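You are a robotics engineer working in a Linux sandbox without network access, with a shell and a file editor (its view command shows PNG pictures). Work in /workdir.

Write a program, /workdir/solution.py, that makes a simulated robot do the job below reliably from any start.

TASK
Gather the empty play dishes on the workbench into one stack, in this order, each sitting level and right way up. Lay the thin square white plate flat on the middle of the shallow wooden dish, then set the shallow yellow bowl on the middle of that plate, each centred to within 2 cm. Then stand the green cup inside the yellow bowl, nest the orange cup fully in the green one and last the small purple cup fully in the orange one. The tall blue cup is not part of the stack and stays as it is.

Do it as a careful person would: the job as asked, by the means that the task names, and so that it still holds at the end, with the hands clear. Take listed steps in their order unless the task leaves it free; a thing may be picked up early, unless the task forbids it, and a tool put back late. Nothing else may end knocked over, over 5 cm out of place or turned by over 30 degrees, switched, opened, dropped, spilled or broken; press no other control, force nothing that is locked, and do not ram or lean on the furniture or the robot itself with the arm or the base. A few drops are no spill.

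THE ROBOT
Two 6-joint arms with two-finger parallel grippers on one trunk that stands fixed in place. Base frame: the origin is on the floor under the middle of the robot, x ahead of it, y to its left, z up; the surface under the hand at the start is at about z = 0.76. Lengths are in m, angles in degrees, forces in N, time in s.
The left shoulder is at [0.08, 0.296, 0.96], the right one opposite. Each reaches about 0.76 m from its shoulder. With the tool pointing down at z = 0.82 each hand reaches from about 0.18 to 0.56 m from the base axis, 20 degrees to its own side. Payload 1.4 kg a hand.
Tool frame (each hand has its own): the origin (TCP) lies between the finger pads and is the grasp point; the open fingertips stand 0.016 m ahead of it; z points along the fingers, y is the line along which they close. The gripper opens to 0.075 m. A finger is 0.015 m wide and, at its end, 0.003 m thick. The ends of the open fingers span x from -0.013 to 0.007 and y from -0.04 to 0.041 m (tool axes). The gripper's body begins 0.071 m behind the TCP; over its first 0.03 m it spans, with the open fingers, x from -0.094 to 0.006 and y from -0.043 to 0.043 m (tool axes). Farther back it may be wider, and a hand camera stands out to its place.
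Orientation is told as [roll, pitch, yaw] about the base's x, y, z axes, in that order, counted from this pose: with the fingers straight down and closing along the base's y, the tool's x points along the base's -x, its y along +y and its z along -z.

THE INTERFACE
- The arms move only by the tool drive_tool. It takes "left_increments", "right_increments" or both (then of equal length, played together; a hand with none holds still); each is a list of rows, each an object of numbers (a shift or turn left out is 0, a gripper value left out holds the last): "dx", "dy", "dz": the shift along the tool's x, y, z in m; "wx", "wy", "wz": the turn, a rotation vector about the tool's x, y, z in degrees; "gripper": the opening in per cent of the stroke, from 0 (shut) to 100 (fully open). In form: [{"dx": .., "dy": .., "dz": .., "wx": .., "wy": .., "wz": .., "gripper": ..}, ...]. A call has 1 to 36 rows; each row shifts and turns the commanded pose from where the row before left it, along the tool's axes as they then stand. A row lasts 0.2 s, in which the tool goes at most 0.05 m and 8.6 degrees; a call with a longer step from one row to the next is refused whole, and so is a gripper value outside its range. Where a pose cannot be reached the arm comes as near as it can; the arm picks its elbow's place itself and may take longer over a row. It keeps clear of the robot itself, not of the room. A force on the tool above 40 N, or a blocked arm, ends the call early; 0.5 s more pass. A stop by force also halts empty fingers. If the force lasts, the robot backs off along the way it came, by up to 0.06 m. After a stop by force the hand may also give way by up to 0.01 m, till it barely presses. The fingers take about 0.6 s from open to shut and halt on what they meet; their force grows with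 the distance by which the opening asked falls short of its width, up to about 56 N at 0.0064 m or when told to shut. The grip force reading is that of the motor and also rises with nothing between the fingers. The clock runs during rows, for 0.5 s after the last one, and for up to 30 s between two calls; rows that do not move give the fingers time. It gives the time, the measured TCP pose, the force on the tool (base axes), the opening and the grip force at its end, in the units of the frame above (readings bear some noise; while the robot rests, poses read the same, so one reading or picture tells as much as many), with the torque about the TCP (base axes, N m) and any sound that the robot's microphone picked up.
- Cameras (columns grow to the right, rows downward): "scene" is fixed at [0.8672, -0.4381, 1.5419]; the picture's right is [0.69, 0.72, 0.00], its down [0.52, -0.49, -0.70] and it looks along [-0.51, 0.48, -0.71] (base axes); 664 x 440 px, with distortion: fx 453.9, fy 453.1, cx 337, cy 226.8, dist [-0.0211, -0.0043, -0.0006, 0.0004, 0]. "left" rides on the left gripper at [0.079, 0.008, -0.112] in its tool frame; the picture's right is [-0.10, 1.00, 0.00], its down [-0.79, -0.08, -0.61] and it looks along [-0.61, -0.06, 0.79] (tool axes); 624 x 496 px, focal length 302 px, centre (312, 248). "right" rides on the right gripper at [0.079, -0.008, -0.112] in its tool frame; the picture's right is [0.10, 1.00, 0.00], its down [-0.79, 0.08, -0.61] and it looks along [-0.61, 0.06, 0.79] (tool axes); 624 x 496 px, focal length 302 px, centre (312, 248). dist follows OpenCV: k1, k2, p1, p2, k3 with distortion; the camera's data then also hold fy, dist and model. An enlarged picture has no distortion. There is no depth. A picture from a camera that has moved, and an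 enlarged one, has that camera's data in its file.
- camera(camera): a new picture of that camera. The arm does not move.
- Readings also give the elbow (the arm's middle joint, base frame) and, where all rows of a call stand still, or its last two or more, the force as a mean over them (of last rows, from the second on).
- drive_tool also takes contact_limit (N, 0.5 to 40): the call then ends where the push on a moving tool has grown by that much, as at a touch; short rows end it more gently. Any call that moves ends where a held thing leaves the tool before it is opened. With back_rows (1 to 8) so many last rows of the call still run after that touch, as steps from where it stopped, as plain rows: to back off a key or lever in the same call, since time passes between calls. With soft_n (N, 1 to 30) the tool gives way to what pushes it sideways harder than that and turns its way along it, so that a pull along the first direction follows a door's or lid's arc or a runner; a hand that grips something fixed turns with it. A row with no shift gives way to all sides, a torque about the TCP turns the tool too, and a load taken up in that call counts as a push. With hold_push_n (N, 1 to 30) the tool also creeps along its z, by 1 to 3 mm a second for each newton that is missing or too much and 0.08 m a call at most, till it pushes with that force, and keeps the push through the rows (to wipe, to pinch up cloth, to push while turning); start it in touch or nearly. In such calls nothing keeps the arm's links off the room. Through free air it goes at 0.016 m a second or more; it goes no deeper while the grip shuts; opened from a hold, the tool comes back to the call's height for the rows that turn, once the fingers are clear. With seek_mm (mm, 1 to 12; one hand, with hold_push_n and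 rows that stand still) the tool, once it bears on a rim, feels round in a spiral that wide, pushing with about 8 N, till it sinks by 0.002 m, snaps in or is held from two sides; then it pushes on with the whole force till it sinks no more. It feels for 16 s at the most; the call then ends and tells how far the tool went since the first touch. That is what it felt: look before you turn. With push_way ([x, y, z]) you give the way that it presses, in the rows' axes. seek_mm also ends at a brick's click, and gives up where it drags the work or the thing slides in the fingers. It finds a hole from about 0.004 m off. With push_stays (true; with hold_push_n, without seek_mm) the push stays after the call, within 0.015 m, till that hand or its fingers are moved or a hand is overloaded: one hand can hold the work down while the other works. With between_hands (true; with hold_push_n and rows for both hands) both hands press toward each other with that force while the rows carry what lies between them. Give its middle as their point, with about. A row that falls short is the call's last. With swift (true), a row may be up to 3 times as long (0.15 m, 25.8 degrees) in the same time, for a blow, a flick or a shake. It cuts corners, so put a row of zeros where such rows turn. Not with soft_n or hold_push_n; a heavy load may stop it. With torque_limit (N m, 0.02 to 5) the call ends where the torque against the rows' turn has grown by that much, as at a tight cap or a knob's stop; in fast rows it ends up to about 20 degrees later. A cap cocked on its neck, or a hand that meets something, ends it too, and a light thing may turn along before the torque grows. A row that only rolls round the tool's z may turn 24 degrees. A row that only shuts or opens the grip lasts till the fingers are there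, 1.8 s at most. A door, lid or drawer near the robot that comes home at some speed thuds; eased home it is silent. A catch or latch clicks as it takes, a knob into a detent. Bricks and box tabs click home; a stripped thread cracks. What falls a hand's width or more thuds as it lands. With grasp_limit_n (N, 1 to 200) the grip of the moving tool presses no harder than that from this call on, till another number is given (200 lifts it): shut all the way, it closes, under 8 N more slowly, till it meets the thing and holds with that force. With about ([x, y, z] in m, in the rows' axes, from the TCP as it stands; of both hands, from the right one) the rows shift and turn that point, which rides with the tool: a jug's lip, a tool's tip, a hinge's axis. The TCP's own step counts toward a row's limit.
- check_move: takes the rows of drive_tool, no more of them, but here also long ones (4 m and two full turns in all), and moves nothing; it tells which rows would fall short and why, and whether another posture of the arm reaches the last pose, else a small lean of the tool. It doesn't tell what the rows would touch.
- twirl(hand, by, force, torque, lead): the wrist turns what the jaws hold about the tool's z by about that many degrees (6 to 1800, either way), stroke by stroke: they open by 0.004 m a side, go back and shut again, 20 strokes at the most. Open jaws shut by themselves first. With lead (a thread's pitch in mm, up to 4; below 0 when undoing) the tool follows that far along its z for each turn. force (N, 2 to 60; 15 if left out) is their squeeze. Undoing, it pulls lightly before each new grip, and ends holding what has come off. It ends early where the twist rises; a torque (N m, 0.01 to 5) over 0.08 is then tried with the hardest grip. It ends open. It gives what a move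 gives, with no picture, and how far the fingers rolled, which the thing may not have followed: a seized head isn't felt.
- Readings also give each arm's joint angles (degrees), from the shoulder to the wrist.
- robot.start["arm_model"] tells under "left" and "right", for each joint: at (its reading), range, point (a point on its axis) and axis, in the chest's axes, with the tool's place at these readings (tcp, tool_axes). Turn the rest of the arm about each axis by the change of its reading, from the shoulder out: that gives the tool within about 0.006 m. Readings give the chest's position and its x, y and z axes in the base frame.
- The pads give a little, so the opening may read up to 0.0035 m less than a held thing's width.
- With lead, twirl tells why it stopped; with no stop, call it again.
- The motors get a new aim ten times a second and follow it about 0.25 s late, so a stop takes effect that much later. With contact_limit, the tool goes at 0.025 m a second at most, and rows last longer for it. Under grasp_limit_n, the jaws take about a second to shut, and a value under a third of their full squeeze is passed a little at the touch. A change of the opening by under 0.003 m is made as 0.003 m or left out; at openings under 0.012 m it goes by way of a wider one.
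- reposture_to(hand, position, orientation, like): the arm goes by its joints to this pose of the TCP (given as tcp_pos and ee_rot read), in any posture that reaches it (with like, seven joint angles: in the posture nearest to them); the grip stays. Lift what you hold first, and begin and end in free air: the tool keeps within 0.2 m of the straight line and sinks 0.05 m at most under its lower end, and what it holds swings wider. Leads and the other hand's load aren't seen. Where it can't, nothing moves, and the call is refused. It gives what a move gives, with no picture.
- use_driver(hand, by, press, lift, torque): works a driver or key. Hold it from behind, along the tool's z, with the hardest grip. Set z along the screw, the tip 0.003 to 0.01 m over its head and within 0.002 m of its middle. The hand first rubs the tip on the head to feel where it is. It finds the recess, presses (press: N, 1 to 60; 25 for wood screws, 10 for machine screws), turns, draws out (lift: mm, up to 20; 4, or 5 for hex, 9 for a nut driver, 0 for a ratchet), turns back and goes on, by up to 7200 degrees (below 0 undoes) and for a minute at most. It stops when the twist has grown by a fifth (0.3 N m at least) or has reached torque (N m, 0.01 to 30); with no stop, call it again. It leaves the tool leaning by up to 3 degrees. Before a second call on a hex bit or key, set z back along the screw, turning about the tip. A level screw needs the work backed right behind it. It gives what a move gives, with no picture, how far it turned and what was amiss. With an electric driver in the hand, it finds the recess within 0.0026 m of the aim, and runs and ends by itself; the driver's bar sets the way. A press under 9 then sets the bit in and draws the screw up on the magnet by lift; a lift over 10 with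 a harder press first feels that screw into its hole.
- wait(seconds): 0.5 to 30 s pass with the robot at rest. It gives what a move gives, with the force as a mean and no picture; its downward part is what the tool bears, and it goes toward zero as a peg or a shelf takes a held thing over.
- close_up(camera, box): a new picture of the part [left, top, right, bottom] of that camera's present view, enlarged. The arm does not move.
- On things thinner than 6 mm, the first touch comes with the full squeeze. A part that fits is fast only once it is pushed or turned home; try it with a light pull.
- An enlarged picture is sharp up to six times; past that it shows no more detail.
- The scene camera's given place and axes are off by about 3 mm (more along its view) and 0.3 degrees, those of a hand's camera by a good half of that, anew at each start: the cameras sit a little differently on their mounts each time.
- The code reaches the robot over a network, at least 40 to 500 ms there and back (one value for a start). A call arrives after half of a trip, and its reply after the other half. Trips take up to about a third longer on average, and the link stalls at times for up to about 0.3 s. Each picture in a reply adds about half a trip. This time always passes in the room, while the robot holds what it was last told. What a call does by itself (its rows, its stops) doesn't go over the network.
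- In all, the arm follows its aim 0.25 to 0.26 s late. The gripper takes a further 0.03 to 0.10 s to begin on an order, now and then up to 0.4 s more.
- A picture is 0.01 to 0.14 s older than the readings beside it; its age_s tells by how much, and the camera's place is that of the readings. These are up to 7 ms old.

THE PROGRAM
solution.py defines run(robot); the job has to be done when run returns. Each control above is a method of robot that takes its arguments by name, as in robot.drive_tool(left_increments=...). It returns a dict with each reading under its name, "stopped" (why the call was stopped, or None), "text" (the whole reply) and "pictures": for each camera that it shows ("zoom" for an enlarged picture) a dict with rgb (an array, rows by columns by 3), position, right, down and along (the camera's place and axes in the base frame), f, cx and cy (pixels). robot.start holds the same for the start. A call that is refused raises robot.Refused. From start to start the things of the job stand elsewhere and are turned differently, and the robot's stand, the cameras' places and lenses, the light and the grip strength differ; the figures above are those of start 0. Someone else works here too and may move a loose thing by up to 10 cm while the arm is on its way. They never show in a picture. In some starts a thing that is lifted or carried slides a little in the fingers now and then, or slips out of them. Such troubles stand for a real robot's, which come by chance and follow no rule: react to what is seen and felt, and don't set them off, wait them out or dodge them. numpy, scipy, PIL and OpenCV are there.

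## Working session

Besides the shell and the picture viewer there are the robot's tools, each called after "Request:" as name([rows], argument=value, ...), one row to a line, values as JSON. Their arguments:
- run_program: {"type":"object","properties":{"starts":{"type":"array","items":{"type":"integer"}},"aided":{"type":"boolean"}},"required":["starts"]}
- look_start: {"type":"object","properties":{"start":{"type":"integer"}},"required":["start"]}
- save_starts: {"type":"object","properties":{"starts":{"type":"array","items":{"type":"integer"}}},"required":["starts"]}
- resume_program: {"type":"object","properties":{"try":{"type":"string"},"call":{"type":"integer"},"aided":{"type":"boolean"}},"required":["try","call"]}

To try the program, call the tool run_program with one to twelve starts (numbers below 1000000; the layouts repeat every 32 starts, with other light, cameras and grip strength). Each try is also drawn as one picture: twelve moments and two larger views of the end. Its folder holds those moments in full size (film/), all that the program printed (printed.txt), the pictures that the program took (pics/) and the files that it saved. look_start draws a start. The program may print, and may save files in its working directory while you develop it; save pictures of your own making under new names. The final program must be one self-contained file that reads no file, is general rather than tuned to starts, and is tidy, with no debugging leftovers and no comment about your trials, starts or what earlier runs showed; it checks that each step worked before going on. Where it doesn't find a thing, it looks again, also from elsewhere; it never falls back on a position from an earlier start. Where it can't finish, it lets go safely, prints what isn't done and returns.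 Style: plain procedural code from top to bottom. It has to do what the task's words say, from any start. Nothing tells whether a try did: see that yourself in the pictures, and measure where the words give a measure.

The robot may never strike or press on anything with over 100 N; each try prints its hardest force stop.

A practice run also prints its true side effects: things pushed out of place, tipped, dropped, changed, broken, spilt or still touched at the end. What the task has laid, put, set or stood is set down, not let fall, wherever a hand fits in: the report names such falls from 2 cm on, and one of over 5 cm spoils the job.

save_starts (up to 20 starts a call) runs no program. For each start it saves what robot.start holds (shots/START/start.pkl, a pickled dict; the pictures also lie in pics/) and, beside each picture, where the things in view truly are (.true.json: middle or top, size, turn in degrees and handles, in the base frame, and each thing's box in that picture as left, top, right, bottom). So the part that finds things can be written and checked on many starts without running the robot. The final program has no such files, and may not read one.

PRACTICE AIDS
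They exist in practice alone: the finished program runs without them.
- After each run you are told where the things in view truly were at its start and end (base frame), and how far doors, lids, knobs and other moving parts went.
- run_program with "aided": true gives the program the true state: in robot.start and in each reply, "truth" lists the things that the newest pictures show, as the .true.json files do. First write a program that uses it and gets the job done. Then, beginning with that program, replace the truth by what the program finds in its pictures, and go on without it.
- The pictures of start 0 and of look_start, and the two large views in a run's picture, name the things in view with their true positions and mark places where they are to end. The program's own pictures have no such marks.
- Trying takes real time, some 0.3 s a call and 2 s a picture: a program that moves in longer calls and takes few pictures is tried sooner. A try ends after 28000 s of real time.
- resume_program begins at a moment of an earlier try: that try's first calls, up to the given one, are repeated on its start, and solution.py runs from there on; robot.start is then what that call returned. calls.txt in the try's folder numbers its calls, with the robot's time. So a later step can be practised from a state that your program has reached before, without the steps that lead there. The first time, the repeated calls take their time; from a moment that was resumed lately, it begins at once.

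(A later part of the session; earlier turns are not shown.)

```bash
cd /workdir; mkdir -p dev; cat > dev/common.py <<'E'
import pickle, json, glob, numpy as np, cv2
NAMES={'art tile':'plate','coin dish':'dish','bubble trough':'bowl','big nesting cup':'green','middle nesting cup':'orange','small nesting cup':'purple','plastic cup':'blue'}
def load(s):
    d=pickle.load(open(f'/workdir/shots/{s}/start.pkl','rb'))
    T={};O={}
    for c in ('scene','left','right'):
        for t in json.load(open(f'/workdir/shots/{s}/pics/000_{c}.true.json'))['things']:
            if t['name'] in NAMES: T[NAMES[t['name']]]=t
            else: O[t['name']+str(t.get('centre',t.get('top')))]=t
    return d,T,O
E
cd dev; python3 -c "
from common import *
for s in range(32):
    d,T,O=load(s)
    print(s,d['left_tcp_pos'],d['right_tcp_pos'],d['left_ee_rot'],d['right_ee_rot'],d['chest position'],d['pictures']['scene']['position'],d['pictures']['scene']['rgb'].shape,d['pictures']['scene']['f'])
    for k in ('plate','blue','dish','bowl','green','orange','purple'):
        t=T.get(k)
        print('    ',k,t and (t['centre'],t['size'],t['yaw'],t['tilt']))
    print('    ',sorted(set(t['name'] for t in O.values())))
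"
```

```text
0 [0.3068, 0.2465, 1.0115] [0.3983, -0.2971, 0.8849] [-0.4, 0.1, -0.1] [0.4, -0.4, 0.6] [0.0, 0.0, 0.9599] [ 0.8672 -0.4381  1.5419] (440, 664, 3) 453.9
     plate ([0.55, -0.25, 0.862], [0.09, 0.09, 0.004], 90.0, 0)
     blue ([0.55, -0.25, 0.81], [0.074, 0.072, 0.1], 90.0, 0)
     dish ([0.529, 0.137, 0.766], [0.13, 0.13, 0.012], 78.0, 0)
     bowl ([0.577, 0.416, 0.781], [0.106, 0.103, 0.041], 52.0, 0)
     green ([0.402, 0.419, 0.79], [0.08, 0.078, 0.06], 53.0, 0)
     orange ([0.393, 0.041, 0.788], [0.07, 0.068, 0.056], 172.0, 0)
     purple ([0.445, 0.303, 0.786], [0.06, 0.058, 0.052], 153.0, 0)
     ['bubble cup', 'cell rack', 'cell tester', 'cell tester contact flap', 'cell tester test button', 'nest cup', 'rechargeable cell']
1 [0.2856, 0.1746, 1.0113] [0.2723, -0.4476, 1.0079] [0.3, -0.1, 0.0] [-0.6, 0.1, -0.2] [-0.0001, -0.0, 0.9601] [0.9816 0.4484 1.4279] (440, 664, 3) 544.4
     plate ([0.6, -0.3, 0.862], [0.09, 0.09, 0.004], 90.0, 0)
     blue ([0.6, -0.3, 0.81], [0.074, 0.072, 0.1], 90.0, 0)
     dish ([0.573, -0.01, 0.766], [0.13, 0.13, 0.012], 176.0, 0)
     bowl ([0.574, 0.162, 0.781], [0.106, 0.103, 0.041], 162.0, 0)
     green ([0.479, 0.312, 0.79], [0.08, 0.078, 0.06], 174.0, 0)
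     orange ([0.451, -0.071, 0.788], [0.07, 0.068, 0.056], 83.0, 0)
     purple ([0.41, 0.155, 0.786], [0.06, 0.058, 0.052], -119.0, 0)
     ['bubble cup', 'nest cup']
2 [0.3054, 0.2485, 1.0113] [0.2962, -0.4108, 1.0092] [-0.5, 0.0, 0.1] [-0.6, 0.2, 0.0] [0.0, 0.0, 0.9601] [ 0.5455 -0.7285  1.4247] (440, 664, 3) 511.3
     plate ([0.5, -0.25, 0.862], [0.09, 0.09, 0.004], 90.0, 0)
     blue ([0.5, -0.25, 0.81], [0.074, 0.072, 0.1], 90.0, 0)
     dish ([0.469, 0.018, 0.766], [0.13, 0.13, 0.012], 118.0, 0)
     bowl ([0.495, 0.2, 0.781], [0.106, 0.103, 0.041], 5.0, 0)
     green ([0.465, 0.405, 0.79], [0.08, 0.078, 0.06], -143.0, 0)
     orange ([0.314, 0.071, 0.788], [0.07, 0.068, 0.056], 68.0, 0)
     purple ([0.345, 0.2, 0.786], [0.06, 0.058, 0.052], -86.0, 0)
     ['bubble cup', 'cell rack', 'cell tester test button', 'disc stand', 'game disc', 'nest cup', 'rechargeable cell']
3 [0.2612, 0.0757, 1.0128] [0.2483, -0.4784, 1.0092] [-0.6, 0.0, -0.1] [-0.5, 0.2, 0.0] [0.0001, -0.0001, 0.9601] [0.6069 0.3835 1.6225] (440, 664, 3) 490.8
     plate ([0.55, -0.3, 0.862], [0.09, 0.09, 0.004], 90.0, 0)
     blue ([0.55, -0.3, 0.81], [0.074, 0.072, 0.1], 90.0, 0)
     dish ([0.523, -0.124, 0.766], [0.13, 0.13, 0.012], 79.0, 0)
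     bowl ([0.557, 0.13, 0.781], [0.106, 0.103, 0.041], -89.0, 0)
     green ([0.391, 0.203, 0.79], [0.08, 0.078, 0.06], -60.0, 0)
     orange ([0.378, -0.177, 0.788], [0.07, 0.068, 0.056], 160.0, 0)
     purple ([0.442, 0.021, 0.786], [0.06, 0.058, 0.052], 29.0, 0)
     ['bubble cup', 'nest cup']
4 [0.2971, 0.152, 1.0117] [0.2735, -0.447, 1.009] [-0.4, 0.1, 0.1] [-0.8, 0.2, -0.4] [-0.0, 0.0001, 0.9599] [0.4926 0.4944 1.6904] (440, 664, 3) 429.9
     plate ([0.55, -0.25, 0.862], [0.09, 0.09, 0.004], 90.0, 0)
     blue ([0.55, -0.25, 0.81], [0.074, 0.072, 0.1], 90.0, 0)
     dish ([0.572, -0.088, 0.766], [0.13, 0.13, 0.012], 13.0, 0)
     bowl ([0.613, 0.167, 0.781], [0.106, 0.103, 0.041], 9.0, 0)
     green ([0.464, 0.353, 0.79], [0.08, 0.078, 0.06], 98.0, 0)
     orange ([0.411, -0.099, 0.788], [0.07, 0.068, 0.056], -75.0, 0)
     purple ([0.391, 0.126, 0.786], [0.06, 0.058, 0.052], 161.0, 0)
     ['bubble cup', 'nest cup', 'rechargeable cell']
5 [0.3057, 0.2475, 1.011] [0.3972, -0.2974, 0.8846] [-0.5, 0.1, -0.1] [0.4, -0.1, 0.5] [0.0, -0.0001, 0.9599] [0.6821 0.7326 1.4651] (440, 664, 3) 431.1
     plate ([0.6, -0.25, 0.862], [0.09, 0.09, 0.004], 90.0, 0)
     blue ([0.6, -0.25, 0.81], [0.074, 0.072, 0.1], 90.0, 0)
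     dish ([0.552, 0.117, 0.766], [0.13, 0.13, 0.012], 8.0, 0)
     bowl ([0.565, 0.394, 0.781], [0.106, 0.103, 0.041], -78.0, 0)
     green ([0.433, 0.398, 0.79], [0.08, 0.078, 0.06], -66.0, 0)
     orange ([0.412, 0.178, 0.788], [0.07, 0.068, 0.056], 12.0, 0)
     purple ([0.489, 0.279, 0.786], [0.06, 0.058, 0.052], 23.0, 0)
     ['bubble cup', 'cell rack', 'cell tester', 'cell tester contact flap', 'cell tester test button', 'nest cup', 'rechargeable cell']
6 [0.2922, 0.2605, 1.0109] [0.2947, -0.4153, 1.0089] [-0.5, 0.9, -0.1] [-0.7, 0.0, -0.2] [0.0001, 0.0, 0.96] [ 1.0134 -0.3521  1.5366] (440, 664, 3) 486.2
     plate ([0.6, -0.3, 0.862], [0.09, 0.09, 0.004], 90.0, 0)
     blue ([0.6, -0.3, 0.81], [0.074, 0.072, 0.1], 90.0, 0)
     dish ([0.562, 0.05, 0.766], [0.13, 0.13, 0.012], 113.0, 0)
     bowl ([0.592, 0.337, 0.781], [0.106, 0.103, 0.041], -159.0, 0)
     green ([0.465, 0.34, 0.79], [0.08, 0.078, 0.06], 88.0, 0)
     orange ([0.416, 0.054, 0.788], [0.07, 0.068, 0.056], 160.0, 0)
     purple ([0.428, 0.251, 0.786], [0.06, 0.058, 0.052], 13.0, 0)
     ['bubble cup', 'nest cup']
7 [0.2591, 0.089, 1.0115] [0.2498, -0.4777, 1.0113] [-0.1, -0.4, -0.1] [-1.0, -0.1, -0.2] [-0.0001, -0.0002, 0.9601] [ 0.7344 -0.5135  1.5751] (440, 664, 3) 484.0
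     plate ([0.5, -0.25, 0.862], [0.09, 0.09, 0.004], 90.0, 0)
     blue ([0.5, -0.25, 0.81], [0.074, 0.072, 0.1], 90.0, 0)
     dish ([0.46, -0.084, 0.766], [0.13, 0.13, 0.012], 90.0, 0)
     bowl ([0.479, 0.067, 0.781], [0.106, 0.103, 0.041], -67.0, 0)
     green ([0.331, 0.151, 0.79], [0.08, 0.078, 0.06], 25.0, 0)
     orange ([0.315, -0.09, 0.788], [0.07, 0.068, 0.056], 138.0, 0)
     purple ([0.317, 0.033, 0.786], [0.06, 0.058, 0.052], 2.0, 0)
     ['bubble cup', 'circuit board contact flap', 'disc stand', 'game disc', 'nest cup', 'rechargeable cell']
8 [0.3113, 0.3591, 1.0322] [0.3978, -0.2975, 0.8848] [-0.4, 0.4, -0.6] [0.4, -0.3, 0.6] [-0.0, -0.0002, 0.9602] [ 0.9278 -0.2847  1.6103] (440, 664, 3) 431.3
     plate ([0.6, -0.2, 0.862], [0.09, 0.09, 0.004], 90.0, 0)
     blue ([0.6, -0.2, 0.81], [0.074, 0.072, 0.1], 90.0, 0)
     dish ([0.534, 0.059, 0.766], [0.13, 0.13, 0.012], 13.0, 0)
     bowl ([0.598, 0.389, 0.781], [0.106, 0.103, 0.041], -162.0, 0)
     green ([0.442, 0.508, 0.79], [0.08, 0.078, 0.06], -49.0, 0)
     orange ([0.452, 0.352, 0.788], [0.07, 0.068, 0.056], -173.0, 0)
     purple ([0.543, 0.273, 0.786], [0.06, 0.058, 0.052], 90.0, 0)
     ['bubble cup', 'cell rack', 'cell tester', 'cell tester test button', 'circuit board contact flap', 'nest cup', 'rechargeable cell']
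9 [0.3243, 0.2259, 1.0119] [0.3957, -0.2977, 0.8845] [-0.5, -0.5, 0.0] [0.3, 0.3, 0.4] [0.0002, 0.0, 0.96] [0.8609 0.5247 1.5092] (440, 664, 3) 511.4
     plate ([0.55, -0.25, 0.862], [0.09, 0.09, 0.004], 90.0, 0)
     blue ([0.55, -0.25, 0.81], [0.074, 0.072, 0.1], 90.0, 0)
     dish ([0.53, -0.009, 0.766], [0.13, 0.13, 0.012], 162.0, 0)
     bowl ([0.554, 0.225, 0.781], [0.106, 0.103, 0.041], 170.0, 0)
     green ([0.428, 0.395, 0.79], [0.08, 0.078, 0.06], -7.0, 0)
     orange ([0.392, 0.166, 0.788], [0.07, 0.068, 0.056], 35.0, 0)
     purple ([0.367, 0.296, 0.786], [0.06, 0.058, 0.052], -4.0, 0)
     ['bubble cup', 'cell rack', 'cell tester', 'cell tester contact flap', 'cell tester test button', 'nest cup', 'rechargeable cell']
10 [0.3071, 0.1287, 1.0124] [0.2665, -0.4557, 1.0083] [-0.6, -0.1, -0.1] [-0.7, 0.0, -0.3] [0.0001, 0.0001, 0.9599] [0.6668 0.5955 1.3773] (440, 664, 3) 487.1
     plate ([0.55, -0.25, 0.862], [0.09, 0.09, 0.004], 90.0, 0)
     blue ([0.55, -0.25, 0.81], [0.074, 0.072, 0.1], 90.0, 0)
     dish ([0.519, -0.071, 0.766], [0.13, 0.13, 0.012], -67.0, 0)
     bowl ([0.55, 0.11, 0.781], [0.106, 0.103, 0.041], 90.0, 0)
     green ([0.48, 0.234, 0.79], [0.08, 0.078, 0.06], -80.0, 0)
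     orange ([0.357, -0.028, 0.788], [0.07, 0.068, 0.056], 82.0, 0)
     purple ([0.374, 0.08, 0.786], [0.06, 0.058, 0.052], -99.0, 0)
     ['bubble cup', 'game disc', 'nest cup']
11 [0.3327, 0.2587, 1.0113] [0.3017, -0.4008, 1.0089] [0.4, -0.2, 0.1] [-0.6, 0.0, -0.1] [-0.0001, 0.0, 0.9602] [0.895  0.2593 1.6033] (440, 664, 3) 483.6
     plate ([0.55, -0.25, 0.862], [0.09, 0.09, 0.004], 90.0, 0)
     blue ([0.55, -0.25, 0.81], [0.074, 0.072, 0.1], 90.0, 0)
     dish ([0.506, 0.174, 0.766], [0.13, 0.13, 0.012], -94.0, 0)
     bowl ([0.549, 0.31, 0.781], [0.106, 0.103, 0.041], -177.0, 0)
     green ([0.409, 0.329, 0.79], [0.08, 0.078, 0.06], -169.0, 0)
     orange ([0.372, 0.087, 0.788], [0.07, 0.068, 0.056], 46.0, 0)
     purple ([0.376, 0.229, 0.786], [0.06, 0.058, 0.052], 152.0, 0)
     ['bubble cup', 'cell tester test button', 'circuit board contact flap', 'disc stand', 'game disc', 'nest cup', 'rechargeable cell']
12 [0.3052, 0.2518, 1.0111] [0.2927, -0.4167, 1.0091] [0.1, -0.4, 0.1] [-0.7, 0.1, -0.3] [0.0001, -0.0002, 0.9599] [ 0.7655 -0.4107  1.6848] (440, 664, 3) 441.5
     plate ([0.6, -0.25, 0.862], [0.09, 0.09, 0.004], 90.0, 0)
     blue ([0.6, -0.25, 0.81], [0.074, 0.072, 0.1], 90.0, 0)
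     dish ([0.566, 0.007, 0.766], [0.13, 0.13, 0.012], -121.0, 0)
     bowl ([0.593, 0.246, 0.781], [0.106, 0.103, 0.041], -121.0, 0)
     green ([0.511, 0.403, 0.79], [0.08, 0.078, 0.06], 104.0, 0)
     orange ([0.421, 0.08, 0.788], [0.07, 0.068, 0.056], -4.0, 0)
     purple ([0.422, 0.179, 0.786], [0.06, 0.058, 0.052], 133.0, 0)
     ['bubble cup']
13 [0.3002, 0.1428, 1.0119] [0.2726, -0.4469, 1.0086] [-0.5, 0.2, -0.2] [-0.5, -0.1, -0.3] [-0.0001, 0.0001, 0.9599] [ 0.4445 -0.7311  1.5209] (440, 664, 3) 478.0
     plate ([0.6, -0.3, 0.862], [0.09, 0.09, 0.004], 90.0, 0)
     blue ([0.6, -0.3, 0.81], [0.074, 0.072, 0.1], 90.0, 0)
     dish ([0.595, -0.114, 0.766], [0.13, 0.13, 0.012], 1.0, 0)
     bowl ([0.6, 0.189, 0.781], [0.106, 0.103, 0.041], 90.0, 0)
     green ([0.499, 0.367, 0.79], [0.08, 0.078, 0.06], 66.0, 0)
     orange ([0.427, -0.051, 0.788], [0.07, 0.068, 0.056], -120.0, 0)
     purple ([0.5, 0.075, 0.786], [0.06, 0.058, 0.052], 51.0, 0)
     ['bubble cup', 'nest cup']
14 [0.3064, 0.2981, 1.033] [0.1566, -0.5446, 1.0329] [-0.4, -0.2, -0.5] [-0.5, 0.2, -0.1] [-0.0001, -0.0001, 0.96] [1.0073 0.167  1.3987] (440, 664, 3) 536.1
     plate ([0.212, -0.566, 0.862], [0.09, 0.09, 0.004], 45.0, 0)
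     blue ([0.212, -0.566, 0.81], [0.074, 0.072, 0.1], 45.0, 0)
     dish ([0.395, -0.344, 0.766], [0.13, 0.13, 0.012], 77.0, 0)
     bowl ([0.585, -0.199, 0.781], [0.106, 0.103, 0.041], -36.0, 0)
     green ([0.492, -0.035, 0.79], [0.08, 0.078, 0.06], -26.0, 0)
     orange ([0.318, -0.198, 0.788], [0.07, 0.068, 0.056], 3.0, 0)
     purple ([0.401, -0.136, 0.786], [0.06, 0.058, 0.052], -73.0, 0)
     ['bubble cup', 'cell tester', 'cell tester contact flap', 'cell tester test button', 'nest cup', 'rechargeable cell']
15 [0.3065, 0.2911, 1.0109] [0.3025, -0.3958, 1.0094] [-0.7, 0.5, 0.0] [-0.4, 0.1, -0.1] [-0.0, 0.0, 0.9602] [0.9041 0.3584 1.6238] (440, 664, 3) 561.5
     plate ([0.5, -0.2, 0.862], [0.09, 0.09, 0.004], 90.0, 0)
     blue ([0.5, -0.2, 0.81], [0.074, 0.072, 0.1], 90.0, 0)
     dish ([0.478, -0.019, 0.766], [0.13, 0.13, 0.012], 156.0, 0)
     bowl ([0.483, 0.21, 0.781], [0.106, 0.103, 0.041], 75.0, 0)
     green ([0.352, 0.474, 0.79], [0.08, 0.078, 0.06], 108.0, 0)
     orange ([0.325, 0.038, 0.788], [0.07, 0.068, 0.056], -92.0, 0)
     purple ([0.346, 0.269, 0.786], [0.06, 0.058, 0.052], 90.0, 0)
     ['bubble cup', 'cell tester test button', 'circuit board contact flap', 'disc stand', 'game disc', 'nest cup', 'rechargeable cell']
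16 [0.2542, 0.097, 1.0116] [0.2592, -0.4709, 1.0099] [-0.4, 0.2, -0.1] [-0.7, -0.2, 0.0] [0.0002, -0.0001, 0.9602] [ 0.6114 -0.9022  1.7966] (440, 664, 3) 589.5
     plate ([0.5, -0.25, 0.862], [0.09, 0.09, 0.004], 90.0, 0)
     blue ([0.5, -0.25, 0.81], [0.074, 0.072, 0.1], 90.0, 0)
     dish ([0.468, -0.103, 0.766], [0.13, 0.13, 0.012], 60.0, 0)
     bowl ([0.454, 0.078, 0.781], [0.106, 0.103, 0.041], 168.0, 0)
     green ([0.406, 0.249, 0.79], [0.08, 0.078, 0.06], 29.0, 0)
     orange ([0.306, -0.092, 0.788], [0.07, 0.068, 0.056], -3.0, 0)
     purple ([0.325, 0.002, 0.786], [0.06, 0.058, 0.052], -175.0, 0)
     ['bubble cup', 'circuit board contact flap', 'game disc', 'nest cup', 'rechargeable cell']
17 [0.2559, 0.0973, 1.0116] [0.2533, -0.467, 1.0316] [0.1, -0.4, -0.2] [-0.7, -0.2, -0.1] [-0.0001, -0.0, 0.96] [ 0.7395 -0.7421  1.3864] (440, 664, 3) 586.8
     plate ([0.55, -0.25, 0.862], [0.09, 0.09, 0.004], 90.0, 0)
     blue ([0.55, -0.25, 0.81], [0.074, 0.072, 0.1], 90.0, 0)
     dish ([0.528, -0.004, 0.766], [0.13, 0.13, 0.012], -160.0, 0)
     bowl ([0.539, 0.18, 0.781], [0.106, 0.103, 0.041], -177.0, 0)
     green ([0.383, 0.143, 0.79], [0.08, 0.078, 0.06], -4.0, 0)
     orange ([0.383, -0.144, 0.788], [0.07, 0.068, 0.056], -54.0, 0)
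     purple ([0.369, -0.021, 0.786], [0.06, 0.058, 0.052], -68.0, 0)
     ['bubble cup', 'nest cup']
18 [0.313, 0.2429, 1.0116] [0.3008, -0.401, 1.0098] [0.4, -0.4, 0.0] [-0.7, 0.0, -0.2] [-0.0001, 0.0, 0.96] [ 0.7689 -0.7138  1.8963] (440, 664, 3) 588.5
     plate ([0.5, -0.3, 0.862], [0.09, 0.09, 0.004], 90.0, 0)
     blue ([0.5, -0.3, 0.81], [0.074, 0.072, 0.1], 90.0, 0)
     dish ([0.477, 0.03, 0.766], [0.13, 0.13, 0.012], -171.0, 0)
     bowl ([0.497, 0.262, 0.781], [0.106, 0.103, 0.041], -9.0, 0)
     green ([0.5, 0.402, 0.79], [0.08, 0.078, 0.06], -75.0, 0)
     orange ([0.311, 0.151, 0.788], [0.07, 0.068, 0.056], -93.0, 0)
     purple ([0.377, 0.24, 0.786], [0.06, 0.058, 0.052], -94.0, 0)
     ['bubble cup', 'cell tester test button', 'circuit board contact flap', 'disc polisher lid', 'disc stand', 'game disc', 'nest cup', 'rechargeable cell']
19 [0.2525, 0.1017, 1.0116] [0.2682, -0.4542, 1.0094] [-0.3, 0.2, -0.2] [-0.7, 0.0, 0.3] [0.0001, 0.0, 0.9601] [ 1.0099 -0.226   1.4798] (440, 664, 3) 532.9
     plate ([0.55, -0.3, 0.862], [0.09, 0.09, 0.004], 90.0, 0)
     blue ([0.55, -0.3, 0.81], [0.074, 0.072, 0.1], 90.0, 0)
     dish ([0.525, 0.004, 0.766], [0.13, 0.13, 0.012], -82.0, 0)
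     bowl ([0.538, 0.164, 0.781], [0.106, 0.103, 0.041], 34.0, 0)
     green ([0.393, 0.215, 0.79], [0.08, 0.078, 0.06], 45.0, 0)
     orange ([0.386, -0.033, 0.788], [0.07, 0.068, 0.056], -75.0, 0)
     purple ([0.357, 0.079, 0.786], [0.06, 0.058, 0.052], 174.0, 0)
     ['bubble cup', 'nest cup', 'rechargeable cell']
20 [0.2757, 0.1858, 1.0115] [0.2907, -0.4224, 1.009] [-0.7, 0.1, -0.1] [-0.8, -0.1, -0.2] [-0.0001, -0.0, 0.9601] [0.5738 0.5789 1.6313] (440, 664, 3) 419.1
     plate ([0.6, -0.3, 0.862], [0.09, 0.09, 0.004], 90.0, 0)
     blue ([0.6, -0.3, 0.81], [0.074, 0.072, 0.1], 90.0, 0)
     dish ([0.577, 0.062, 0.766], [0.13, 0.13, 0.012], 82.0, 0)
     bowl ([0.605, 0.232, 0.781], [0.106, 0.103, 0.041], -172.0, 0)
     green ([0.456, 0.383, 0.79], [0.08, 0.078, 0.06], 1.0, 0)
     orange ([0.435, 0.048, 0.788], [0.07, 0.068, 0.056], 64.0, 0)
     purple ([0.471, 0.228, 0.786], [0.06, 0.058, 0.052], 15.0, 0)
     ['bubble cup', 'nest cup']
21 [0.331, 0.289, 1.0114] [0.3982, -0.2982, 0.8847] [-0.4, -0.2, 0.0] [0.2, -0.3, 0.6] [-0.0, -0.0002, 0.96] [0.9608 0.1202 1.6032] (440, 664, 3) 562.3
     plate ([0.55, -0.2, 0.862], [0.09, 0.09, 0.004], 90.0, 0)
     blue ([0.55, -0.2, 0.81], [0.074, 0.072, 0.1], 90.0, 0)
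     dish ([0.519, 0.046, 0.766], [0.13, 0.13, 0.012], -144.0, 0)
     bowl ([0.542, 0.268, 0.781], [0.106, 0.103, 0.041], 1.0, 0)
     green ([0.453, 0.418, 0.79], [0.08, 0.078, 0.06], 30.0, 0)
     orange ([0.404, 0.21, 0.788], [0.07, 0.068, 0.056], 79.0, 0)
     purple ([0.44, 0.302, 0.786], [0.06, 0.058, 0.052], -179.0, 0)
     ['bubble cup', 'cell rack', 'cell tester', 'cell tester test button', 'circuit board contact flap', 'nest cup', 'rechargeable cell']
22 [0.3259, 0.225, 1.0116] [0.2786, -0.4401, 1.0098] [0.3, -0.3, 0.0] [-0.6, 0.1, -0.4] [0.0001, -0.0, 0.96] [0.867  0.232  1.6452] (440, 664, 3) 536.4
     plate ([0.6, -0.25, 0.862], [0.09, 0.09, 0.004], 90.0, 0)
     blue ([0.6, -0.25, 0.81], [0.074, 0.072, 0.1], 90.0, 0)
     dish ([0.567, -0.017, 0.766], [0.13, 0.13, 0.012], -55.0, 0)
     bowl ([0.601, 0.148, 0.781], [0.106, 0.103, 0.041], 3.0, 0)
     green ([0.466, 0.285, 0.79], [0.08, 0.078, 0.06], -68.0, 0)
     orange ([0.43, 0.033, 0.788], [0.07, 0.068, 0.056], 90.0, 0)
     purple ([0.499, 0.153, 0.786], [0.06, 0.058, 0.052], 173.0, 0)
     ['bubble cup', 'nest cup']
23 [0.3203, 0.2302, 1.011] [0.2978, -0.4032, 1.0083] [0.4, 0.1, -0.2] [-0.5, 0.3, -0.2] [0.0002, 0.0, 0.96] [ 0.9585 -0.3005  1.5579] (440, 664, 3) 479.5
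     plate ([0.55, -0.3, 0.862], [0.09, 0.09, 0.004], 90.0, 0)
     blue ([0.55, -0.3, 0.81], [0.074, 0.072, 0.1], 90.0, 0)
     dish ([0.511, 0.061, 0.766], [0.13, 0.13, 0.012], 87.0, 0)
     bowl ([0.558, 0.308, 0.781], [0.106, 0.103, 0.041], -173.0, 0)
     green ([0.416, 0.392, 0.79], [0.08, 0.078, 0.06], -133.0, 0)
     orange ([0.369, 0.088, 0.788], [0.07, 0.068, 0.056], 58.0, 0)
     purple ([0.42, 0.266, 0.786], [0.06, 0.058, 0.052], -83.0, 0)
     ['bubble cup', 'cell tester test button', 'disc polisher lid', 'disc stand', 'game disc', 'nest cup', 'rechargeable cell']
24 [0.287, 0.1687, 1.0118] [0.2775, -0.4399, 1.0089] [-0.4, -0.1, -0.2] [-0.7, 0.1, -0.1] [-0.0001, -0.0, 0.9599] [ 0.8271 -0.8342  1.7794] (440, 664, 3) 589.5
     plate ([0.5, -0.25, 0.862], [0.09, 0.09, 0.004], 90.0, 0)
     blue ([0.5, -0.25, 0.81], [0.074, 0.072, 0.1], 90.0, 0)
     dish ([0.538, -0.052, 0.766], [0.13, 0.13, 0.012], 76.0, 0)
     bowl ([0.556, 0.201, 0.781], [0.106, 0.103, 0.041], -168.0, 0)
     green ([0.466, 0.338, 0.79], [0.08, 0.078, 0.06], 159.0, 0)
     orange ([0.323, -0.086, 0.788], [0.07, 0.068, 0.056], 112.0, 0)
     purple ([0.406, 0.131, 0.786], [0.06, 0.058, 0.052], 9.0, 0)
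     ['bubble cup', 'cell tester test button', 'circuit board contact flap', 'nest cup', 'rechargeable cell']
25 [0.3158, 0.2368, 1.0114] [0.2935, -0.4086, 1.0068] [0.1, -0.2, -0.2] [-0.4, 0.6, -0.1] [-0.0, 0.0001, 0.9601] [ 0.929  -0.7565  1.7633] (440, 664, 3) 589.5
     plate ([0.55, -0.2, 0.862], [0.09, 0.09, 0.004], 90.0, 0)
     blue ([0.55, -0.2, 0.81], [0.074, 0.072, 0.1], 90.0, 0)
     dish ([0.506, 0.047, 0.766], [0.13, 0.13, 0.012], -82.0, 0)
     bowl ([0.52, 0.216, 0.781], [0.106, 0.103, 0.041], -15.0, 0)
     green ([0.461, 0.404, 0.79], [0.08, 0.078, 0.06], 123.0, 0)
     orange ([0.369, -0.001, 0.788], [0.07, 0.068, 0.056], 95.0, 0)
     purple ([0.387, 0.281, 0.786], [0.06, 0.058, 0.052], -167.0, 0)
     ['bubble cup', 'disc stand', 'game disc', 'nest cup', 'rechargeable cell']
26 [0.29, 0.2672, 1.011] [0.3964, -0.303, 0.8845] [-0.5, -0.2, -0.1] [-0.4, 0.1, 0.0] [-0.0, -0.0, 0.96] [ 0.841  -0.2771  1.595 ] (440, 664, 3) 450.9
     plate ([0.5, -0.2, 0.862], [0.09, 0.09, 0.004], 90.0, 0)
     blue ([0.5, -0.2, 0.81], [0.074, 0.072, 0.1], 90.0, 0)
     dish ([0.463, 0.141, 0.766], [0.13, 0.13, 0.012], -112.0, 0)
     bowl ([0.474, 0.32, 0.781], [0.106, 0.103, 0.041], 44.0, 0)
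     green ([0.42, 0.504, 0.79], [0.08, 0.078, 0.06], 155.0, 0)
     orange ([0.319, 0.121, 0.788], [0.07, 0.068, 0.056], 160.0, 0)
     purple ([0.34, 0.364, 0.786], [0.06, 0.058, 0.052], -51.0, 0)
     ['bubble cup', 'cell rack', 'cell tester', 'cell tester contact flap', 'cell tester test button', 'nest cup', 'rechargeable cell']
27 [0.264, 0.0642, 1.0124] [0.2519, -0.4767, 1.0131] [-0.6, 0.1, -0.2] [-0.6, 0.1, -0.2] [0.0001, -0.0, 0.9601] [ 0.9307 -0.445   1.4914] (440, 664, 3) 547.1
     plate ([0.5, -0.3, 0.862], [0.09, 0.09, 0.004], 90.0, 0)
     blue ([0.5, -0.3, 0.81], [0.074, 0.072, 0.1], 90.0, 0)
     dish ([0.474, -0.121, 0.766], [0.13, 0.13, 0.012], 112.0, 0)
     bowl ([0.481, 0.086, 0.781], [0.106, 0.103, 0.041], 93.0, 0)
     green ([0.503, 0.218, 0.79], [0.08, 0.078, 0.06], -3.0, 0)
     orange ([0.325, -0.121, 0.788], [0.07, 0.068, 0.056], 1.0, 0)
     purple ([0.377, 0.055, 0.786], [0.06, 0.058, 0.052], -178.0, 0)
     ['bubble cup', 'circuit board contact flap', 'nest cup', 'rechargeable cell']
28 [0.2908, 0.2684, 1.033] [0.397, -0.3028, 0.8844] [0.3, -0.2, 0.1] [-0.4, 0.0, 0.0] [-0.0001, 0.0, 0.96] [0.8506 0.3958 1.6717] (440, 664, 3) 511.5
     plate ([0.55, -0.2, 0.862], [0.09, 0.09, 0.004], 90.0, 0)
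     blue ([0.55, -0.2, 0.81], [0.074, 0.072, 0.1], 90.0, 0)
     dish ([0.515, 0.125, 0.766], [0.13, 0.13, 0.012], 83.0, 0)
     bowl ([0.549, 0.376, 0.781], [0.106, 0.103, 0.041], 80.0, 0)
     green ([0.438, 0.495, 0.79], [0.08, 0.078, 0.06], 10.0, 0)
     orange ([0.365, 0.189, 0.788], [0.07, 0.068, 0.056], 129.0, 0)
     purple ([0.429, 0.343, 0.786], [0.06, 0.058, 0.052], 93.0, 0)
     ['bubble cup', 'cell rack', 'cell tester', 'cell tester test button', 'circuit board contact flap', 'nest cup', 'rechargeable cell']
29 [0.3114, 0.2411, 1.0119] [0.2864, -0.4282, 1.0092] [-0.4, 0.0, -0.1] [-0.6, 0.0, -0.2] [-0.0001, 0.0003, 0.96] [0.5994 0.6561 1.5396] (440, 664, 3) 437.4
     plate ([0.6, -0.2, 0.862], [0.09, 0.09, 0.004], 90.0, 0)
     blue ([0.6, -0.2, 0.81], [0.074, 0.072, 0.1], 90.0, 0)
     dish ([0.633, -0.042, 0.766], [0.13, 0.13, 0.012], -62.0, 0)
     bowl ([0.661, 0.323, 0.781], [0.106, 0.103, 0.041], 0.0, 0)
     green ([0.466, 0.274, 0.79], [0.08, 0.078, 0.06], 54.0, 0)
     orange ([0.426, -0.017, 0.788], [0.07, 0.068, 0.056], -35.0, 0)
     purple ([0.406, 0.155, 0.786], [0.06, 0.058, 0.052], 95.0, 0)
     ['bubble cup', 'nest cup']
30 [0.2997, 0.149, 1.012] [0.2743, -0.4426, 1.0091] [0.1, -0.4, -0.1] [-0.5, 0.2, 0.0] [-0.0001, -0.0002, 0.9601] [1.0627 0.2923 1.4697] (440, 664, 3) 521.6
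     plate ([0.6, -0.25, 0.862], [0.09, 0.09, 0.004], 90.0, 0)
     blue ([0.6, -0.25, 0.81], [0.074, 0.072, 0.1], 90.0, 0)
     dish ([0.559, -0.088, 0.766], [0.13, 0.13, 0.012], -3.0, 0)
     bowl ([0.599, 0.193, 0.781], [0.106, 0.103, 0.041], -11.0, 0)
     green ([0.488, 0.325, 0.79], [0.08, 0.078, 0.06], 70.0, 0)
     orange ([0.424, -0.091, 0.788], [0.07, 0.068, 0.056], 80.0, 0)
     purple ([0.414, 0.191, 0.786], [0.06, 0.058, 0.052], 13.0, 0)
     ['bubble cup', 'nest cup']
31 [0.3044, 0.1388, 1.0114] [0.2756, -0.4439, 1.0097] [0.2, -0.3, -0.2] [-0.6, 0.1, -0.2] [-0.0001, -0.0002, 0.96] [0.7875 0.326  1.6726] (440, 664, 3) 458.9
     plate ([0.55, -0.25, 0.862], [0.09, 0.09, 0.004], 90.0, 0)
     blue ([0.55, -0.25, 0.81], [0.074, 0.072, 0.1], 90.0, 0)
     dish ([0.589, -0.062, 0.766], [0.13, 0.13, 0.012], 108.0, 0)
     bowl ([0.603, 0.281, 0.781], [0.106, 0.103, 0.041], 11.0, 0)
     green ([0.559, 0.152, 0.79], [0.08, 0.078, 0.06], -166.0, 0)
     orange ([0.423, 0.014, 0.788], [0.07, 0.068, 0.056], -132.0, 0)
     purple ([0.374, 0.127, 0.786], [0.06, 0.058, 0.052], -149.0, 0)
     ['bubble cup', 'nest cup', 'rechargeable cell']
```

```bash
cd /workdir/dev; python3 -c "
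from common import *
for g in range(4):
    ims=[load(s)[0]['pictures']['scene']['rgb'] for s in range(g*8,g*8+8)]
    ims=[cv2.resize(i,(664,440)) for i in ims]+[np.zeros((440,664,3),np.uint8)]
    M=np.vstack([np.hstack(ims[i*3:i*3+3]) for i in range(3)])
    cv2.imwrite(f'scene{g}.png',M[...,::-1])
"
```

```text
(no output)
```

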